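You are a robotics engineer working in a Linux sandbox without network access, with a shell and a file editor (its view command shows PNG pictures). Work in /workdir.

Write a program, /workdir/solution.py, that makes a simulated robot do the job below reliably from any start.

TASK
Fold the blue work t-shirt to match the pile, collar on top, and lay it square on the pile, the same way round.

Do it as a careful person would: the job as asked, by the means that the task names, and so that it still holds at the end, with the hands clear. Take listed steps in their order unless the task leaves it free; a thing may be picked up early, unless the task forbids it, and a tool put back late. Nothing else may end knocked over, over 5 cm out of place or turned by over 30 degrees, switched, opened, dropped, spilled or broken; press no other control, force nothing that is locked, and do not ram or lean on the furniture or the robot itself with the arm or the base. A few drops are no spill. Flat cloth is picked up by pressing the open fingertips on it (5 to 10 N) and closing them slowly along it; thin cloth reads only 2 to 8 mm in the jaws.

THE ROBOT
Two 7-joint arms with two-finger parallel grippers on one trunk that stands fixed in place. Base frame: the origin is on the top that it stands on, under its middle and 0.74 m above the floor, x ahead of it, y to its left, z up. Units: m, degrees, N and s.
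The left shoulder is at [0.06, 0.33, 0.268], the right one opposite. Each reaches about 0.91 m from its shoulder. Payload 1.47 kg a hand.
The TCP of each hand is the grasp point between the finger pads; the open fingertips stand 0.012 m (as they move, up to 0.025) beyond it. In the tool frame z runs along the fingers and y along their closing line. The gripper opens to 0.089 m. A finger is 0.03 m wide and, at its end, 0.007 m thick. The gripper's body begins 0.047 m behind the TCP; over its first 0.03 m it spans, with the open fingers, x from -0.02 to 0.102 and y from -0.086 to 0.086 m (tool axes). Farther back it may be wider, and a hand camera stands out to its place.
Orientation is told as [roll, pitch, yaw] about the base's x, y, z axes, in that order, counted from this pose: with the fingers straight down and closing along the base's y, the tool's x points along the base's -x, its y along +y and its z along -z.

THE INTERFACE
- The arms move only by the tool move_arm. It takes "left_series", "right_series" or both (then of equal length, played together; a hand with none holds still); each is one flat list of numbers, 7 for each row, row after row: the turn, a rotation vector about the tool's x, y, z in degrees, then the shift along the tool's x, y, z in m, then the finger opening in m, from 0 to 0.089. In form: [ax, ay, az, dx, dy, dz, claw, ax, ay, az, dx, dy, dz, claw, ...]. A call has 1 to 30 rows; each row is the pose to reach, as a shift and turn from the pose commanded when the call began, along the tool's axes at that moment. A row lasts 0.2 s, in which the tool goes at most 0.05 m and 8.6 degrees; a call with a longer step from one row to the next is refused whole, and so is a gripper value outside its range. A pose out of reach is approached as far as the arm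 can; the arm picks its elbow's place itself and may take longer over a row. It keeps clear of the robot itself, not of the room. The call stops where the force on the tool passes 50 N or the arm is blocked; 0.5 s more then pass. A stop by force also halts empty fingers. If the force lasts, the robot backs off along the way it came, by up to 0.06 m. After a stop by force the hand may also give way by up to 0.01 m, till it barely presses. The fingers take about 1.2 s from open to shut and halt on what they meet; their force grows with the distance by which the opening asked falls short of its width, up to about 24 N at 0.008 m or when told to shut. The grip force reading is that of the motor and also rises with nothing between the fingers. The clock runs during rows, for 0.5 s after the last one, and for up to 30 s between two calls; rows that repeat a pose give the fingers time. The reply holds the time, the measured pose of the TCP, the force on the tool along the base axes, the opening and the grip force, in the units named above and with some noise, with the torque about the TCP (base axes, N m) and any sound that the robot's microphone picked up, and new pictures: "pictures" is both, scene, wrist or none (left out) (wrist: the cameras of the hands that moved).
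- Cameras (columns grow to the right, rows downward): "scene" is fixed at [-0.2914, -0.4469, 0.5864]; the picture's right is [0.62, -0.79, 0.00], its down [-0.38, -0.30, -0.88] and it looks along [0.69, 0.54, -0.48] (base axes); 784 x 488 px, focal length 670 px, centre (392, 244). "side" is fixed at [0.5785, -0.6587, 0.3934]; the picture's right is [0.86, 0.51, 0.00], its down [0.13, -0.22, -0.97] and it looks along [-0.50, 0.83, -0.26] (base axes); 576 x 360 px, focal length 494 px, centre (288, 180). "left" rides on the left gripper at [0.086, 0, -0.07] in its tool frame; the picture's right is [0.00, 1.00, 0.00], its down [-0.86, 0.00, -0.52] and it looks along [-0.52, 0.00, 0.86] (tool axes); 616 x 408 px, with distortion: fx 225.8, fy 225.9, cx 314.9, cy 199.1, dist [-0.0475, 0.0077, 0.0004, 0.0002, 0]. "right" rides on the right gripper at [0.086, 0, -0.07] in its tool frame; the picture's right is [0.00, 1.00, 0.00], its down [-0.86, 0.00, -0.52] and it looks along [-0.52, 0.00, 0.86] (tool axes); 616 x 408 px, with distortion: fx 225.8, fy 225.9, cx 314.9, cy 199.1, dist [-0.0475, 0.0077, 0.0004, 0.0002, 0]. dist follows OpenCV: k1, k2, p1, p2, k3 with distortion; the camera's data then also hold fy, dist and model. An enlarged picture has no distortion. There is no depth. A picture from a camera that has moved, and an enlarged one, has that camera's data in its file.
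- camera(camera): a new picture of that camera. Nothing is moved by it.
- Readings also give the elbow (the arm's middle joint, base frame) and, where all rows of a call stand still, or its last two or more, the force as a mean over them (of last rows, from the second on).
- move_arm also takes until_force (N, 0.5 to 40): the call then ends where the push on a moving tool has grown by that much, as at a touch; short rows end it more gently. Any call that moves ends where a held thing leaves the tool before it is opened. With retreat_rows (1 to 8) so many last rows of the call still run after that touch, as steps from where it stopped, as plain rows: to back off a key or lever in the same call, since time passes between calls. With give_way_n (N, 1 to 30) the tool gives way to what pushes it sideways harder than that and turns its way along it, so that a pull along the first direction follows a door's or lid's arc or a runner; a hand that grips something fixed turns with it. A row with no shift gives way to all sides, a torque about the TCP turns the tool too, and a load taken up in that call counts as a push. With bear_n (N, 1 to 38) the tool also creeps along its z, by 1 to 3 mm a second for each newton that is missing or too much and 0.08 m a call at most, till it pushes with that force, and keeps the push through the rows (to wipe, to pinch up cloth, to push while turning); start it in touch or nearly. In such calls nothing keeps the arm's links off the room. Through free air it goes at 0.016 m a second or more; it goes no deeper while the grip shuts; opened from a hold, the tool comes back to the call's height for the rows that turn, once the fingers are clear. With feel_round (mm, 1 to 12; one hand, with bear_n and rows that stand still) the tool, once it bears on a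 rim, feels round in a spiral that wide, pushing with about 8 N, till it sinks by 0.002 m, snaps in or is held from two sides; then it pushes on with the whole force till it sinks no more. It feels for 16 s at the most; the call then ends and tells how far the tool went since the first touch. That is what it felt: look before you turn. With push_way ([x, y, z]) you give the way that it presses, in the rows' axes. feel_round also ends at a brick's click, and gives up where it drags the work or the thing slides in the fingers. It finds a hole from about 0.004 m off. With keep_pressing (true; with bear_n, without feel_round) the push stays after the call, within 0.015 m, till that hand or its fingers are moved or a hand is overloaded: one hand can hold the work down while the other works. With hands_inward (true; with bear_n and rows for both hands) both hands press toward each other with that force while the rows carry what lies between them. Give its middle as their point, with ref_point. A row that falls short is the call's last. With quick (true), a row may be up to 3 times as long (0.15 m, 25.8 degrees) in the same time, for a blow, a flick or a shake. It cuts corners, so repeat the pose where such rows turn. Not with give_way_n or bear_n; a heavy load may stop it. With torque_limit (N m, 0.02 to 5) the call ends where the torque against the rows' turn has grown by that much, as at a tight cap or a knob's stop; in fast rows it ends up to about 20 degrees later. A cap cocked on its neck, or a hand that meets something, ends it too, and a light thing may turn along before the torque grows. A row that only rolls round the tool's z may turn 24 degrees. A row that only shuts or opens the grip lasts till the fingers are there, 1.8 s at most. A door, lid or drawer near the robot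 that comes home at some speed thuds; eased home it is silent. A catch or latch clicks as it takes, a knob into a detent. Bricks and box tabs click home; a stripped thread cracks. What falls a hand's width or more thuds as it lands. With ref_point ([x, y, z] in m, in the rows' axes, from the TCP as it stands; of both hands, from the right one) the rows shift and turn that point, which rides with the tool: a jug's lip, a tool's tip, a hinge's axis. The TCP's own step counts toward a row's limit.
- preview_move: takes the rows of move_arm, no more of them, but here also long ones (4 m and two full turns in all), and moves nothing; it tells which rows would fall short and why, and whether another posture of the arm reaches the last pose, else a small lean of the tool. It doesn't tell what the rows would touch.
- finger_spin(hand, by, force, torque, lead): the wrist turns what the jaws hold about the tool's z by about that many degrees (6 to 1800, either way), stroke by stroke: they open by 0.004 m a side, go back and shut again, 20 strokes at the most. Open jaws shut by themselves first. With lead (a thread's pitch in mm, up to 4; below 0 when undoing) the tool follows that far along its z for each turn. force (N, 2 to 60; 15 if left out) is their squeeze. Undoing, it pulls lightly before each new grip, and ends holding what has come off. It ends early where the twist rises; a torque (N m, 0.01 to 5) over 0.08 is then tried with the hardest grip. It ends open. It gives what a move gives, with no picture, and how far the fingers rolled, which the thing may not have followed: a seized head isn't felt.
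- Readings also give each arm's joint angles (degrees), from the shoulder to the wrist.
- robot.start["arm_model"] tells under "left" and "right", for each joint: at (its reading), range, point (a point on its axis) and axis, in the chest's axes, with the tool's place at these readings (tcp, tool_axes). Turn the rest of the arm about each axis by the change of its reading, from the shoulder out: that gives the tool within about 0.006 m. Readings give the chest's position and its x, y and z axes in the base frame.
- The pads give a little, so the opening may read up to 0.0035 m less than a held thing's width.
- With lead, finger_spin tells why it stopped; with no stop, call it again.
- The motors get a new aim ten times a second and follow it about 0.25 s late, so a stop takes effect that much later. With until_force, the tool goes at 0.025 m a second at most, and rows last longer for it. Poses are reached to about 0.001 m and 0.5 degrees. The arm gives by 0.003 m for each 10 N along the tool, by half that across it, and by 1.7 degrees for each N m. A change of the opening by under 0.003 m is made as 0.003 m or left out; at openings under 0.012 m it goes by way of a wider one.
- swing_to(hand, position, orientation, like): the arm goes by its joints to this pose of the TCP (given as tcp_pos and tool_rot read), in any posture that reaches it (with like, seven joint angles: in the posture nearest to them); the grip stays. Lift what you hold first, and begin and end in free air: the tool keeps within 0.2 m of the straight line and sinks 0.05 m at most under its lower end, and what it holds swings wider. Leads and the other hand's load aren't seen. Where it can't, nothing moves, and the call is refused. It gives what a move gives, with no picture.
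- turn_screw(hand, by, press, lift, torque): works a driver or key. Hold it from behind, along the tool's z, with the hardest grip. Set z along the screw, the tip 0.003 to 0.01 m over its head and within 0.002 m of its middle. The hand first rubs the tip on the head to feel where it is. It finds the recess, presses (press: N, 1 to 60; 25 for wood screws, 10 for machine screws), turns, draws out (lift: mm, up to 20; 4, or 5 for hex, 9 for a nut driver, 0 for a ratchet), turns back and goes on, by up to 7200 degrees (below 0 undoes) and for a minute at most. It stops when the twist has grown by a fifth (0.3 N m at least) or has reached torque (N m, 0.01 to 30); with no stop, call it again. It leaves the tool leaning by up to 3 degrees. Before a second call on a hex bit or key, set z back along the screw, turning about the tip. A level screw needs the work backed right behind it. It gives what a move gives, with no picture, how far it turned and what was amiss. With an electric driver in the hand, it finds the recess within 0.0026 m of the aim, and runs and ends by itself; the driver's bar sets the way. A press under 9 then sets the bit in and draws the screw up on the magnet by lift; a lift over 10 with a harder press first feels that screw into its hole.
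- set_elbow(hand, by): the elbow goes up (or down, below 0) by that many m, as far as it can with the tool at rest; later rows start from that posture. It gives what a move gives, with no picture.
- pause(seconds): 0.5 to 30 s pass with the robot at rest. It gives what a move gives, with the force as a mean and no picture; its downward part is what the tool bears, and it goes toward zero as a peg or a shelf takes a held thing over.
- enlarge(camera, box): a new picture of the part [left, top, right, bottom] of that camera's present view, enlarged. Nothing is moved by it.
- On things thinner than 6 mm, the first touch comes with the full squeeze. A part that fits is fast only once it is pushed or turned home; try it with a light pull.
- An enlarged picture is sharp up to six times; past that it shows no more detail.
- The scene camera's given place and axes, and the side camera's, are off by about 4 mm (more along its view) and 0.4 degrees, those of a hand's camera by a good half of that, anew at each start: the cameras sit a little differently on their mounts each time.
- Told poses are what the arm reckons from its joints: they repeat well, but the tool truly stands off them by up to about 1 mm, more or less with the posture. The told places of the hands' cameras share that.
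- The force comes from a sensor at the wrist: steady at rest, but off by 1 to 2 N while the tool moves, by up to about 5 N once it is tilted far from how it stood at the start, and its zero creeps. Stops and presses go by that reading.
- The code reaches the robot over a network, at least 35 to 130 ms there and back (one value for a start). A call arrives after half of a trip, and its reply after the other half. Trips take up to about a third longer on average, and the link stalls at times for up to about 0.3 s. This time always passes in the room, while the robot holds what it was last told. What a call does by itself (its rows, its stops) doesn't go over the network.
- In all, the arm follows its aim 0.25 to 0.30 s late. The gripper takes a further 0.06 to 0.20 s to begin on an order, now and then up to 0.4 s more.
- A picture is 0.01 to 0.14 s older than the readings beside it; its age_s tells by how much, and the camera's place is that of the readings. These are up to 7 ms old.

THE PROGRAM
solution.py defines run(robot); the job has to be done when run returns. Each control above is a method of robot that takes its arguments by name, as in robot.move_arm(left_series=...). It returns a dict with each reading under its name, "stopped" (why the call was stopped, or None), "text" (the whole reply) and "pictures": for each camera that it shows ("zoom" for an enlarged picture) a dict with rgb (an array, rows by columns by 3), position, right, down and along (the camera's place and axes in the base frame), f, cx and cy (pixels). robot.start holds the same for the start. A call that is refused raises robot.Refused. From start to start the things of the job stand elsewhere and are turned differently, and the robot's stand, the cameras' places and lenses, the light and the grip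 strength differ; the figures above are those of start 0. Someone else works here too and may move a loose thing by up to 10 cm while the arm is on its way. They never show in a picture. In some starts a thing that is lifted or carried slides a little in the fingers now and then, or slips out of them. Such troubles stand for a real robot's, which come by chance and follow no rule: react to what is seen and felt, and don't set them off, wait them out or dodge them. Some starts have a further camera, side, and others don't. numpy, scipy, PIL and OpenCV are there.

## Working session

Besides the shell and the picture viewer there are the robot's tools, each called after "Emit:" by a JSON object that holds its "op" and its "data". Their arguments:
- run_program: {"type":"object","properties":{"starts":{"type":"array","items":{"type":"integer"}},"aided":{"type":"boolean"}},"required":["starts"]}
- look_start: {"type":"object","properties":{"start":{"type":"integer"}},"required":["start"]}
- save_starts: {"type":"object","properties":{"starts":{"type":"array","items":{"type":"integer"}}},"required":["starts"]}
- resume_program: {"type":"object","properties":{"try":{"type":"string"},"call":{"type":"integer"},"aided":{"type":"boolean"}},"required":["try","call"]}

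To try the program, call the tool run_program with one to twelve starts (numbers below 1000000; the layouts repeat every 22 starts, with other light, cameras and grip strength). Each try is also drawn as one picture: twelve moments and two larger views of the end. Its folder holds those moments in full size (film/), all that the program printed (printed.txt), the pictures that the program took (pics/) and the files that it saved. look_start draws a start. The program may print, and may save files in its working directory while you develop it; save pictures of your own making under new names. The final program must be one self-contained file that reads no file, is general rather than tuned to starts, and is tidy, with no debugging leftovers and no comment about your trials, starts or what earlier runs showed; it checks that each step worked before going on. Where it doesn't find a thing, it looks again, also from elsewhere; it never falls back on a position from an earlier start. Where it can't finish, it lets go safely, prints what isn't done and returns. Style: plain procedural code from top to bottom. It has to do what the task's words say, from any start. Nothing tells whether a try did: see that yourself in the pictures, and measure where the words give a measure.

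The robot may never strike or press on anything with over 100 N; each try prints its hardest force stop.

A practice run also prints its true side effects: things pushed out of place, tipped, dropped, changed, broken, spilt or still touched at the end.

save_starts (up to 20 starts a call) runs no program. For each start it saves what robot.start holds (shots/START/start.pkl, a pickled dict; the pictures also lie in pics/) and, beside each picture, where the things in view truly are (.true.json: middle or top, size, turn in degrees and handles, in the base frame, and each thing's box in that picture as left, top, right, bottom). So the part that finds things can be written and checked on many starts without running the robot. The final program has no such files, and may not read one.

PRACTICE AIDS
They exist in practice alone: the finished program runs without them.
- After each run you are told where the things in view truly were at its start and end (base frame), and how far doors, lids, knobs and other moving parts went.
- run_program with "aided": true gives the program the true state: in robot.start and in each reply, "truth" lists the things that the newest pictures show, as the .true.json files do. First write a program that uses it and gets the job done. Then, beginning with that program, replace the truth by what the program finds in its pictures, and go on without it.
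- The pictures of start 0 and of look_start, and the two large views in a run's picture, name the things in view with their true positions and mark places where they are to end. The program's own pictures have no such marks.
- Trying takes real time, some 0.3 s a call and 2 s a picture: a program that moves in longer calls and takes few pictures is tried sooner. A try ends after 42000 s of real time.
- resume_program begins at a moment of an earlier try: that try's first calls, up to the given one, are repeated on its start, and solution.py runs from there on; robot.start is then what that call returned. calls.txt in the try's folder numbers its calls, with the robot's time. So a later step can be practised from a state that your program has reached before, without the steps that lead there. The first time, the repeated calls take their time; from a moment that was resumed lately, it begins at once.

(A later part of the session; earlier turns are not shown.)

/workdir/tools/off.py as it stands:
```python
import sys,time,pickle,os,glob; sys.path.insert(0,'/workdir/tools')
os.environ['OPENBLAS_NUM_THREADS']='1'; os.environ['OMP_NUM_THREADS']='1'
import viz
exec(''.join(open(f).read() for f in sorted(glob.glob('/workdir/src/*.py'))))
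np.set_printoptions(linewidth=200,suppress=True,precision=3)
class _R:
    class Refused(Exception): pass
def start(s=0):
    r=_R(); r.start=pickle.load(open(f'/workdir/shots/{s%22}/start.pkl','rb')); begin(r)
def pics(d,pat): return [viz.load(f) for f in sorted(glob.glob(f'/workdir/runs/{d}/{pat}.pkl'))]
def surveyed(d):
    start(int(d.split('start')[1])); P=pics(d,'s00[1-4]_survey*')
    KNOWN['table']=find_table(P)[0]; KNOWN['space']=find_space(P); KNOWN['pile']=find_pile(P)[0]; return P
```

```bash
cd /workdir && cat src/f_steps.py; cat dev/log.py; cat tools/build.sh; ls tools dev
```

```text
# ---------------------------------------------------------------- looking round

# The lean and the outward turn of the resting hands for one look after another.
LOOKS = ((5, 0), (30, 0), (20, 45))


def overview(look):
    withdraw()
    swing(posture_for(rest_aims(*look)))
    return hand_pictures()


def look_for_shirt(height):
    """Pictures from above the table and the cells that the shirt covers."""
    pictures = []
    for look in LOOKS:
        pictures += overview(look)
        cloth = find_shirt(pictures, height)
        if cloth is not None:
            return pictures, cloth
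    raise Setback("the shirt is not to be seen on the table", survey)


def view_of_pile():
    """A picture from straight above the pile."""
    side, aims = pile_side(), rest_aims()
    way = KNOWN["pile"][:2] - KNOWN["shoulders"][side]
    reach = max(np.linalg.norm(way) - 0.06, 0.315)
    aims[side] = aim((*KNOWN["shoulders"][side] + reach * heading(bearing(way)), 0.49), bearing(way), EXACT, min(90 * reach - 22, 18))
    set_out(posture_for(aims))
    return hand_pictures([side])


def measure_pile():
    """Take the pile's place and turn anew, from the print on its top shirt."""
    pictures = view_of_pile()
    KNOWN["space"] = np.maximum(KNOWN["space"], find_space(pictures))
    top = ndimage.binary_fill_holes(blue_map(pictures, GRID, PILE_HEIGHT) > BLUE)
    lettering = find_print(pictures, (depth_in(top) > 0.03) & (outside(KNOWN["pile"], FOLDED, GRID) < 0.04), PILE_HEIGHT)
    if lettering is None:
        raise Setback("the pile is not where it was", survey)
    KNOWN["pile"] = moved(lettering, (LETTERING_BEHIND, 0))


# ---------------------------------------------------------------- the parts of a handling

def approach(plans, cloth):
    """Hover over the cloth for the best plan that the robot finds in reach; gives that plan."""
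    for plan in plans:
        run = np.concatenate([plan[leg] for leg in plan["aims"]])
        if crowding(run, 0) < 10:
            set_out(run[0])
            if shortfall(run[1:], (0, 1)) < 0.003 + 2 * (KNOWN["margin"] - MARGIN):
                break
    else:
        KNOWN["margin"] += 0.005
        raise Setback("the arms do not reach")
    KNOWN["margin"] = MARGIN
    for side, picture in enumerate(hand_pictures()):
        near = np.linalg.norm(GRID - plan["aims"]["down"][-1][side, :2], axis=-1) < 0.08
        tint = blueness(picture, GRID[near], 0.008)
        if np.mean(((tint > BLUE) != cloth[near])[np.isfinite(tint)]) > 0.25:
            raise Setback("the shirt has been moved")
    return plan


def take(plan, opening, least, sides=(0, 1)):
    """Pinch the cloth and lift it; the jaws must read that width at least."""
    KNOWN["jaws"][list(sides)] = opening
    KNOWN["plan"] = plan
    follow(plan["down"], sides, 0.02)
    pinch(opening, sides)
    for postures in plan["lift"][:1], plan["lift"][1:]:
        check_grip(least, sides)
        follow(postures, sides)
    check_grip(least, sides)


def draw_taut(plan):
    """Part the hands till the cloth pulls, and fit the rest of the plan to that spread."""
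    slack, wide = (np.subtract(*plan["aims"][leg][-1][:, :3]) for leg in ("lift", "apart"))
    across, reserve = wide / np.linalg.norm(wide), np.linalg.norm(wide - slack)
    rows = np.zeros((2, 16, 7))
    for side, sign in enumerate((0.5, -0.5)):
        rows[side, :, 3:6] = np.linspace(0, sign * reserve * across @ pose_now(side)[1], 17)[1:]
    call("move_arm", left_series=rows[0].ravel().tolist(), right_series=rows[1].ravel().tolist(), until_force=3)
    check_grip(0.001, (0, 1))
    left, right = (held_point(place + FINGERTIP * axes[:, 2], axes) for place, axes in map(pose_now, (0, 1)))
    spread = (left - right) @ across - reserve / 7
    aims = np.concatenate([plan["aims"][leg] for leg in ("apart", "apart", "lay", "away")])
    excess = np.maximum((aims[:, 0, :3] - aims[:, 1, :3]) @ across - spread, 0)
    aims[:, :, :3] -= excess[:, None, None] * [across / 2, -across / 2]
    guess = np.concatenate([[readings("joint angles")] * 2, plan["lay"], plan["away"]])
    run = solve(aims, guess, 15, np.arange(len(aims))[:, None] > 0)[1]
    plan.update(lay=run[2:-1], away=run[-1:])


def let_go(plan, sides=(0, 1)):
    set_jaws([0.035], sides)
    follow(plan["away"], sides)
    KNOWN["plan"] = None


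def stand_back():
    """Take the cloth back to where it was pinched and let go of it."""
    plan, KNOWN["plan"] = KNOWN["plan"], None
    if plan is None:
        return
    run = np.concatenate([plan["lift"], plan["lay"]])
    if tips_now()[:, 2].min() > 0.04:
        reached = np.linalg.norm(tips_of(run) - tips_now(), axis=-1).sum(1).argmin()
        follow(np.r_[run[:reached][::-1], [plan["down"].mean(0)]])
    set_jaws([0.035])
    follow(plan["hover"])


# ---------------------------------------------------------------- the steps

def survey():
    """Find the table and the pile."""
    swing(posture_for(rest_aims()))
    pictures = hand_pictures()
    for look in LOOKS[1:]:
        pictures += overview(look)
        table, contrast = find_table(pictures)
        pile, filled = find_pile(pictures)
        if contrast > 0.1 and filled > 0.82:
            break
    else:
        raise Setback("the table or the pile is not to be seen")
    KNOWN.update(table=table, pile=pile, hem=0 if abs(pile[2]) > 90 else 180, sleeves=range(0, 180, 3))
    KNOWN["space"] = find_space(pictures)
    measure_pile()


def open_hem():
    """Hang the shirt from its sleeves and lay it down with its hem open."""
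    _, cloth = look_for_shirt(0.012)
    ends = left_first(far_ends(cloth, KNOWN["sleeves"]))
    routes = sleeve_routes(ends, 180 if abs(KNOWN["hem"]) < 90 else 0)
    plan = approach(ranked(routes, 4, [(0, 0), (30, 30), (-30, -30)]), cloth)
    take(plan, 0.045, 0.0015)
    draw_taut(plan)
    follow(plan["lay"])
    let_go(plan)
    KNOWN.update(hem=wrapped(plan["tag"][2] + 180), sleeves=[plan["tag"][2] + 90], front_up=False)


def lay_flat():
    """Hang the shirt from its hem and lay it down flat."""
    pictures, cloth = look_for_shirt(0.004)
    KNOWN["front_up"] |= emblem_shows(pictures, GRID[depth_in(cloth) > 0.04])
    corners = hem_corners(cloth, KNOWN["hem"])
    if not 0.36 < np.linalg.norm(corners[0] - corners[1]) < SHIRT_WIDTH + 0.04:
        raise Setback("the hem does not lie open", open_hem)
    hem = wrapped(bearing(corners[0] - corners[1]) - 90)
    points = corners - (0.034 + 0.006 * min(KNOWN["retries"], 2)) * heading(hem + np.array([45, -45]))
    plan = approach(ranked(hem_routes(points, 0 if abs(hem) < 90 else 180)), cloth)
    take(plan, 0.04, 0.0015)
    draw_taut(plan)
    follow(plan["lay"][:3])
    chest = GRID[np.linalg.norm(GRID - from_frame(plan["tag"], (0.2, 0)), axis=-1) < 0.08]
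    KNOWN["front_up"] |= emblem_shows(hand_pictures(), chest)
    follow(plan["lay"][3:])
    let_go(plan)
    KNOWN["hem"] = wrapped(plan["tag"][2])


def fold_sides():
    """Fold both sides of the shirt under it."""
    pictures, cloth = look_for_shirt(0.004)
    corners = hem_corners(cloth, KNOWN["hem"])
    collar = bearing(corners[0] - corners[1]) + 90
    neck, misfit = find_neck(cloth, collar)
    sides = np.array([edge_along(cloth, corners.mean(0) + HEM_INSET * heading(collar), collar + turn) for turn in (90, -90)])
    if abs(np.linalg.norm(sides[0] - sides[1]) - SHIRT_WIDTH) > 0.06 or misfit > 0.012:
        raise Setback("the shirt does not lie flat", lay_flat)
    if not KNOWN["front_up"] and not emblem_shows(pictures, GRID[depth_in(cloth) > 0.04]):
        KNOWN.update(hem=wrapped(collar), sleeves=[collar + 90])
        raise Setback("the back is on top", open_hem)
    waist = (*sides.mean(0), collar)
    lines = [np.array([edge_along(cloth, from_frame(neck, (-0.1, aside)), neck[2]) - SHOULDER_INSET * heading(neck[2]),
                       edge_along(cloth, from_frame(waist, (0, TAPER * aside)), collar + 180) + HEM_INSET * heading(collar)])
             for aside in (0.13, -0.13)]
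    routes = strip_routes(lines)
    onward = {strip: pile_plans(moved(strip, (-0.04, 0)), [2], 1)[0]["cost"] for strip in {tuple(tag) for _, _, tag in routes}}
    plan = approach(ranked([(price + onward[tuple(tag)], legs, tag) for price, legs, tag in routes]), cloth)
    take(plan, 0.04, 0.0015)
    draw_taut(plan)
    follow(plan["lay"][:3])
    follow(plan["lay"][3:])
    let_go(plan)


def lay_on_pile():
    """Halve the shirt and lay it on the pile."""
    measure_pile()
    pictures, cloth = look_for_shirt(0.008)
    lettering = find_print(pictures, depth_in(cloth) > 0.02, 0.012)
    if lettering is None:
        raise Setback("the front of the folded shirt is not on top", open_hem)
    sides = np.array([[edge_along(cloth, from_frame(lettering, (ahead, 0)), lettering[2] + turn) for turn in (90, -90)]
                      for ahead in np.linspace(-0.3, 0.14, 12)])
    slope, aside = np.polyfit(*to_frame(lettering, sides.mean(1)).T, 1)
    strip = moved(lettering, (0, aside), np.degrees(slope))
    KNOWN["middle"] = np.array([*to_frame(lettering, from_frame(strip, (LETTERING_BEHIND, 0))), np.degrees(slope)])
    plan = approach(pile_plans(moved(strip, (-0.112, 0)), (0, 2, 3), 5), cloth)
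    take(plan, 0.07, 0.0025)
    draw_taut(plan)
    together = len(plan["lay"]) - plan["tag"]
    follow(plan["lay"][:3], pace=0.025)
    follow(plan["lay"][3:together], pace=0.02)
    if plan["tag"]:
        set_jaws([0.035], [1 - pile_side()])
        follow(plan["lay"][together:][:1], [1 - pile_side()])
        follow(plan["lay"][together:], pace=0.02)
    let_go(plan)


def find_pack():
    """The frame of the folded shirt on the pile."""
    lettering = find_print(view_of_pile(), outside(KNOWN["pile"], FOLDED, GRID) < -0.02, PILE_HEIGHT + 0.03)
    if lettering is None:
        raise Setback("the front of the folded shirt is not on top of the pile")
    return moved(lettering, KNOWN["middle"][:2], KNOWN["middle"][2])


def pull(start, end, closing):
    sides = [pile_side()]
    plan = ranked(pull_routes(start, end, closing))[0]
    set_out(plan["hover"][0])
    take(plan, 0.04, 0.0015, sides)
    follow(plan["lay"], sides, 0.015)
    let_go(plan, sides)


def square_up():
    """See that the shirt lies square on the pile."""
    find_pack()
    withdraw()


def begin(robot):
    chest = np.array(robot.start["chest position"])
    arms = [{name: np.array(value, float) for name, value in robot.start["arm_model"][hand].items()} for hand in HANDS]
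    KNOWN.update(robot=robot, reply=robot.start, chest=chest, arms=arms, jaws=np.full(2, WIDE_OPEN), plan=None, margin=MARGIN,
                 shoulders=np.array([(chest + arm["point"][0])[:2] for arm in arms]),
                 space=np.ones(GRID.shape[:2]), pile=np.array([9.0, 9.0, 0.0]))
    for side, mirror in enumerate((1, -1)):
        upright = arm_chain(side, np.zeros((1, 7)))[1][0, RIDES_ON]
        arms[side]["balls"] = np.einsum("bji,bj->bi", upright, ARM_BALLS[:, 1:4] * [1, mirror, 1])


def run(robot):
    begin(robot)
    steps = [survey, open_hem, lay_flat, fold_sides, lay_on_pile, square_up]
    done, setbacks = 0, []
    while done < len(steps) and len(setbacks) < 5:
        try:
            stand_back()
            KNOWN["retries"] = setbacks.count(done)
            steps[done]()
            done += 1
        except (Setback, robot.Refused) as setback:
            print(f"Setback in {steps[done].__name__}: {setback.args[0]}")
            setbacks.append(done)
            done = min([done] + [steps.index(step) for step in setback.args[1:] if step in steps])
    if done < len(steps):
        stand_back()
        withdraw()
        print("Not done:", *[step.__doc__ for step in steps[done:]])


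# ================= development wrapper
import builtins, pickle, time, traceback
DEV = {"n": 0, "calls": 0, "step": ""}
np.set_printoptions(linewidth=200, suppress=True, precision=3)

def log(*a):
    with open("log.txt", "a") as f:
        builtins.print("[%d %.0f]" % (DEV["calls"], KNOWN["reply"]["time"]), *a, file=f)

def keep(p, name, truth=None):
    DEV["n"] += 1
    q = dict(p); q["truth"] = truth; q["rgb"] = cv2.imencode(".png", p["rgb"])[1]
    q["known"] = {k: KNOWN.get(k) for k in ("table", "pile")}
    pickle.dump(q, open("s%03d_%s_%s.pkl" % (DEV["n"], DEV["step"], name), "wb"))

_call = call
def call(control, **a):
    try:
        r = _call(control, **a)
    except Exception as e:
        DEV["calls"] += 1
        log("REFUSED", control, a.get("hand"), np.round(a.get("like", 0)), str(e)[:300]); raise
    DEV["calls"] += 1
    if r.get("stopped"): log("  stop", r["stopped"][:60]) if "until_force" in a else log("STOPPED", control, r["stopped"], *readings("joint angles").round())
    for k in r:
        if "reach" in k or "short" in k: log("  !!", control, k, str(r[k])[:400])
        if "sound" in k and r[k]: log("  sound", r[k])
    if control in ("camera", "enlarge"):
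        for k, p in r["pictures"].items():
            keep(p, DEV.get("tag", "") + k + ("T" if p["position"][2] > 0.53 and k in HANDS and KNOWN["jaws"].min() > .08 else ""), r.get("truth"))
    return r

def snap(tag):
    DEV["tag"] = tag + "_"
    for c in DEV["cams"]: call("camera", camera=c)
    DEV["tag"] = ""

def wrap(name, before=None, after=None):
    f = globals()[name]
    def g(*a, **k):
        if before: before(*a, **k)
        t = time.process_time(); r = f(*a, **k); DEV["dt"] = time.process_time() - t
        if after: after(r, *a, **k)
        return r
    g.__name__ = name; g.__doc__ = f.__doc__
    globals()[name] = g

def _tips(): return np.array([p + FINGERTIP * R[:, 2] for p, R in map(pose_now, (0, 1))])

def _followed(r, postures, sides=(0, 1), *a, **k):
    if not len(postures): return
    want = np.array([arm_chain(i, postures[-1:, i])[2][0] for i in (0, 1)])
    log(" at", *_tips(), "err", np.linalg.norm(_tips() - want, axis=1), "dq", np.abs(readings("joint angles") - postures[-1]).max(1).round(), "w", readings("gripper_width") * 1000, "F", np.linalg.norm(readings("ft_force"), axis=1).round())
    if KNOWN["jaws"].min() < 0.01 and 0.21 < _tips()[0, 2] < 0.36: snap("z%02d" % (100 * _tips()[0, 2]))
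wrap("follow", after=_followed)
wrap("pinch", after=lambda r, *a, **k: log(" pinched", *_tips(), readings("gripper_width") * 1000))
wrap("ranked", after=lambda r, routes, keep=4, swivels=0: keep > 1 and log(" plans", len(routes), "%.1fs" % DEV["dt"], [round(p['cost']) for p in r], r[0]['tag']))
for _n in ("find_table", "find_pile", "find_print", "far_ends", "hem_corners", "find_neck", "shortfall", "emblem_shows"):
    wrap(_n, after=lambda r, *a, _n=_n, **k: log(" ", _n, str(r).replace("\n", "")))

def zoom(cam, centre, size, tag):
    p = _call("camera", camera=cam)["pictures"][cam]; DEV["calls"] += 1
    r = np.array(centre) - p["position"]; d = r @ p["along"]
    x, y = r @ p["right"] / d, r @ p["down"] / d; k = p.get("dist", [0, 0]); q = x * x + y * y; s = 1 + q * (k[0] + q * k[1])
    u, v, h = p["cx"] + p["f"] * x * s, p["cy"] + p["f"] * y * s, p["f"] * size / d; H, W = p["rgb"].shape[:2]
    box = [int(max(u - h, 0)), int(max(v - h, 0)), int(min(u + h, W)), int(min(v + h, H))]
    if d > 0 and box[2] - box[0] > 30 and box[3] - box[1] > 30:
        DEV["tag"] = tag + cam + "_"; call("enlarge", camera=cam, box=box); DEV["tag"] = ""

def _packed(r, *a):
    log("  pack off", to_frame(KNOWN["pile"], r), wrapped(r[2] - KNOWN["pile"][2]))
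    for cam in list(HANDS) + DEV["cams"]: zoom(cam, [*KNOWN["pile"][:2], .07], .27, "pack")
wrap("find_pack", after=_packed)
wrap("way_up", after=lambda r, *a, **k: crowding(r, 0.4) > 0.3 and log("  way crowded", round(crowding(r, 0.4), 1), round(crowding(r, 0), 1)))
def _lean(): return np.array([np.degrees(np.arccos(-pose_now(i)[1][2, 2])) for i in (0, 1)]).round()
def _spread(): return np.linalg.norm(np.subtract(*[held_point(p + FINGERTIP * R[:, 2], R) for p, R in map(pose_now, (0, 1))]))
def _taut(r, plan):
    log(" taut %.3f -> %.3f" % (DEV["slack"], _spread()), "lean", _lean(), "w", readings("gripper_width") * 1000, "dF", np.linalg.norm(readings("ft_force") - DEV["F"], axis=1).round(1)); snap("z%02d" % (100 * _tips()[0, 2]))
wrap("draw_taut", lambda p: DEV.update(slack=_spread(), F=readings("ft_force")), _taut)

def _enter(n):
    def f(*a, **k):
        DEV["step"] = n
        log("==", n, a, "wall %d" % (time.time() - DEV["t0"]))
        pickle.dump(({k: v for k, v in KNOWN.items() if k not in ("robot", "reply", "space", "plan")}, np.float16(KNOWN["space"]), a), open("known_%d.pk" % DEV["calls"], "wb"))
    return f
for _n in [n for n in ("survey", "open_hem", "lay_flat", "fold_sides", "lay_on_pile", "square_up", "recover") if n in globals()]:
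    wrap(_n, _enter(_n), lambda r, *a, _n=_n, **k: log("   ->", _n, r))

def print(*a): builtins.print(*a); log("PRINT", *a)
_run = run
def run(robot):
    DEV["t0"] = time.time()
    DEV["cams"] = [c for c in ("scene", "side") if c in robot.start["pictures"]] or ["scene"]
    KNOWN["reply"] = robot.start
    try:
        globals().get("experiment", _run)(robot)
    except Exception:
        log(traceback.format_exc())
    log("END wall %d" % (time.time() - DEV["t0"]))
cd /workdir; cat src/*.py > /tmp/main.py
if [ "$1" = final ]; then cp /tmp/main.py solution.py; else cat /tmp/main.py dev/log.py $@ > solution.py; fi
python3 -m pyflakes solution.py 2>/dev/null; python3 -c "import solution" && wc -l /tmp/main.py; rm -rf __pycache__
dev:
base.py
e1.py
e2.py
e3.py
e3_sfold.py
e4.py
e5.py
find_space.py
log.py
truth.pkl
x_cal.py
x_dry.py
x_p4.py

tools:
build.sh
cal.py
cal2.py
fake.py
lands.py
last.sh
logs.sh
off.py
orth.py
ov.py
p4.py
p4plan.py
packs.py
plantest.py
replan.py
sheet.py
strips.py
sub.py
t1.py
t2.py
t3.py
t4.py
t5.py
tops.py
viz.py
```

```bash
cd /workdir && ls; ls tries 2>/dev/null | tail -30; cat tools/logs.sh; cat tools/packs.py; cat tools/strips.py; cat tools/tops.py; cat tools/replan.py; cat tools/sub.py
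```

```text
dev
pics
runs
shots
solution.py
src
start0
tools
view
for d in /workdir/runs/$1; do echo "=== $(basename $d)"; grep -v "^ \|^$\|every row is\|shortfall 0.0$\|Traceback\|find_table\|find_pile\|-> .* None" $d/log.txt | sed 's/np.float64//g; s/np.int64//g; s/array//g; s/  */ /g; s/\b0\././g' | grep -Ev "${2:-NOTHING}" | cut -c1-230; done
# per run: pile before / pack after in the pile's frame, then oblique zooms
exec(open('/workdir/tools/off.py').read())
ims=[]; S=int(sys.argv[2]) if len(sys.argv)>2 else 380; N=int(sys.argv[3]) if len(sys.argv)>3 else 4
def raw(p,U,h):
    r=np.concatenate([U,np.full(U.shape[:-1]+(1,),h)],-1)-p['position']; d=r@p['along']
    return cv2.remap(p['rgb'],np.float32(p['cx']+p['f']*(r@p['right'])/d-.5),np.float32(p['cy']+p.get('fy',p['f'])*(r@p['down'])/d-.5),cv2.INTER_AREA)
for d in sorted(sum([glob.glob('runs/'+p) for p in sys.argv[1].split(',')],[])):
    fs=sorted(glob.glob(d+'/s*pack*zoom.pkl')); groups=[]
    for f in fs:
        n=int(os.path.basename(f)[1:4])
        if not groups or n>last+1: groups.append([])
        groups[-1].append(f); last=n
    if len(sys.argv)>4: groups=groups[-int(sys.argv[4]):]
    for g in groups:
        P=[viz.load(f) for f in g]; pile=P[0]['known']['pile']; P.sort(key=lambda p:np.linalg.norm(p['position'][:2]-pile[:2]))
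        res=.46/S; L=np.stack(np.meshgrid(*[np.arange(S)*-res+.23]*2,indexing='ij'),-1)
        im=np.uint8(255*(raw(P[0],from_frame(pile,L),.072)/255)**.75).copy(); px=lambda q:np.int32((.23-np.array(q))/res)[::-1]
        cv2.rectangle(im,px((.18,.14)),px((-.18,-.14)),(255,0,0),1)
        for t in P[0]['truth'] or []:
            if t['name'].startswith('blue'):
                for k,Q in enumerate(t['own_corners']+[t['neck']]): q=px(to_frame(pile,Q)); cv2.circle(im,q,2,(255,0,0),-1); cv2.putText(im,'0123N'[k],q+[3,0],0,.4,(255,0,0),1)
        row=[viz.label(im,d.split('/')[1].replace('_start',' ')+' '+os.path.basename(g[0])[:4])]
        for p in P[1:N]: s=S/max(p['rgb'].shape[:2]); row.append(np.uint8(255*(cv2.resize(p['rgb'],None,fx=s,fy=s,interpolation=cv2.INTER_AREA)/255)**.75))
        ims+=row+[np.zeros((1,1,3),np.uint8)]*(N-len(row))
viz.tile(ims,N*(4//N),'view/a.jpg')
# strips in the lettering's frame: half widths, pinches; picture in view/b.jpg
exec(open('/workdir/tools/off.py').read())
ims=[]; A=np.array([-.39,-.33,-.22,-.112,0,.1,.16]); print('stations',A)
for d in sorted(sum([glob.glob('runs/'+a) for a in sys.argv[1].split(',')],[])):
    fs=sorted(glob.glob(d+'/s*lay_on_pile_*T.pkl')); pr=[(f,g) for f,g in zip(fs,fs[1:]) if 'leftT' in f and 'rightT' in g]
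    if not pr: continue
    P=list(map(viz.load,pr[0])); KNOWN.update(P[0]['known']); c=find_shirt(P,.008); F=find_print(P,depth_in(c)>.02,.012)
    if F is None: continue
    L=open(d+'/log.txt').read(); num=lambda s:np.array(re.findall(r'-?\d+\.?\d*',s),float)
    m=re.search(r'== lay_on_pile.*?pinched([^\n]*)',L,re.S); v=num(m.group(1)) if m else np.zeros(8); pin=to_frame(F,v[:6].reshape(2,3))
    h=num(re.findall(r'  at ([^\n]*?) err',L[:L.index('== lay_on_pile')])[-1]).reshape(2,3); held=np.sign(to_frame(F,h)[:,1].mean())
    for sg in (1,-1):
        e=[sg*to_frame(F,edge_along(c,from_frame(F,(a,0)),F[2]+90*sg))[1] for a in A]; k=np.argmax(sg*pin[:,1])
        print(d[5:].replace('start','') if sg>0 else ' '*6,'held' if sg==held else 'laid',np.int32(np.round(np.array(e)*1000)),'pinch %3d w %.1f'%(1000*sg*pin[k,1],v[6+k]),'THIN' if 0<v[6+k]<5.2 else '')
    res=.002; U=from_frame(F,np.stack(np.meshgrid(np.arange(.29,-.47,-res),np.arange(.2,-.2,-res),indexing='ij'),-1))
    im=np.dstack([blend(P,[seen_at(p,p['rgb'][...,k]*1.,U,.008) for p in P],U) for k in range(3)]); im=np.uint8(np.clip(255*(im/255)**.8,0,255)).copy()
    px=lambda q:np.int32((np.array([.29,.2])-q)/res)[::-1]
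    for t in P[0]['truth'] or P[1]['truth'] or []:
        if t['name'].startswith('blue'):
            for k,Q in enumerate(t['own_corners']+[t['neck']]): q=px(to_frame(F,Q)); cv2.circle(im,q,2,(255,0,0),-1); cv2.putText(im,'0123N'[k],q+[3,0],0,.4,(255,0,0),1)
    for q,w in zip(pin,v[6:]): cv2.circle(im,px(q),4,(255,255,0) if w<5.2 else (0,255,0),1)
    for q in to_frame(F,h): cv2.drawMarker(im,px(q),(255,255,255),0,7)
    ims.append(viz.label(im,d[5:].replace('_start',' ')))
viz.tile(ims,8,'view/b.jpg')
# one row per run: blended top views at each look
exec(open('/workdir/tools/off.py').read())
rows=[]; res=float(sys.argv[2]) if len(sys.argv)>2 else .003; pat=sys.argv[3] if len(sys.argv)>3 else ''
for d in sorted(sum([glob.glob('runs/'+p) for p in sys.argv[1].split(',')],[])):
    fs=[f for f in sorted(glob.glob(d+'/s*T.pkl')) if 'survey' not in f and re.search(pat,f)]; ims=[]
    for f,g in zip(fs,fs[1:]):
        if 'leftT' in f and 'rightT' in g:
            P=[viz.load(f),viz.load(g)]; KNOWN.update(P[0]['known'])
            c=find_shirt(P,.006); c=np.array([.3,0]) if c is None else (GRID[c].min(0)+GRID[c].max(0))/2
            U=np.stack(np.meshgrid(np.arange(.38,-.38,-res),np.arange(.45,-.45,-res),indexing='ij'),-1)+c
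            im=np.dstack([blend(P,[seen_at(p,p['rgb'][...,k]*1.,U,.006) for p in P],U) for k in range(3)])
            im=np.uint8(np.clip(255*(im/255)**.8,0,255)).copy()
            for t in P[0]['truth'] or P[1]['truth'] or []:
                if t['name'].startswith('blue'):
                    for k,Q in enumerate(t['own_corners']+[t['neck']]):
                        q=np.int32((c+[.38,.45]-Q[:2])/res)[::-1]; cv2.circle(im,q,2,(255,0,0),-1); cv2.putText(im,'0123N'[k],q+[3,0],0,.4,(255,0,0),1)
            ims.append(viz.label(im,d.split('start')[1]+' '+os.path.basename(f)[1:-10]))
    rows.append(ims)
n=int(sys.argv[4]) if len(sys.argv)>4 else 0
if n: viz.tile(sum(rows,[]),n,'view/b.jpg')
else:
    n=max(map(len,rows)); viz.tile(sum([r+[np.zeros((1,1,3),np.uint8)]*(n-len(r)) for r in rows],[]),n,'view/b.jpg')
# redo the planning of one step offline from a run's pictures: replan(run, step) -> plans
__name__='x'
exec(open('/workdir/tools/plantest.py').read())
class Got(Exception): pass
def restore(d,step):
    start(int(d.split('start')[1])); n=re.search(r'\[(\d+) \d+\] == '+step,open(f'runs/{d}/log.txt').read()).group(1)
    k,sp,_=pickle.load(open(f'runs/{d}/known_{n}.pk','rb')); KNOWN.update(k,space=np.float64(sp))
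def replan(d,step):
    global overview,approach,measure_pile
    restore(d,step); fs=sorted(glob.glob(f'runs/{d}/s*_{step}_*T.pkl')); f,g=[(f,g) for f,g in zip(fs,fs[1:]) if 'leftT' in f and 'rightT' in g][0]
    overview=lambda look:[viz.load(f),viz.load(g)]; measure_pile=lambda:0
    def approach(plans,cloth): raise Got(plans)
    try: globals()[step]()
    except Got as e: return e.args[0]
def nearest(q):
    for i in (0,1):
        b=balls_of(i,q[None,i])[0]; D=np.linalg.norm(b[4:,None]-STAND_BALLS[:,:3],axis=-1)-RADII[4:,None]-STAND_BALLS[:,3]; a,c=np.unravel_index(D.argmin(),D.shape)
        E=np.linalg.norm(b[11:,None]-b[:5],axis=-1)-RADII[11:,None]-RADII[:5]; e,f=np.unravel_index(E.argmin(),E.shape)
        print('   ',HANDS[i],q[i].round(),'ball',a+4,b[a+4],'stand',STAND_BALLS[c],'%.3f'%D.min(),'self',e+11,f,'%.3f'%E.min())
def sub(f,*pairs):
    f=f if '/' in f else 'src/'+f
    s=open(f).read()
    for a,b in zip(pairs[::2],pairs[1::2]):
        if isinstance(a,tuple): i=s.index(a[0]); j=s.index(a[1],i) if a[1] else len(s); s=s[:i]+b+s[j:]
        else:
            assert a in s,(f,a); s=s.replace(a,b)
    open(f,'w').write(s)
```

```bash
cd /workdir && python3 tools/packs.py '023*' 360 1 && python3 tools/tops.py '023*' .003 'flat|sides|pile' 6
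```

```text
(no output)
```

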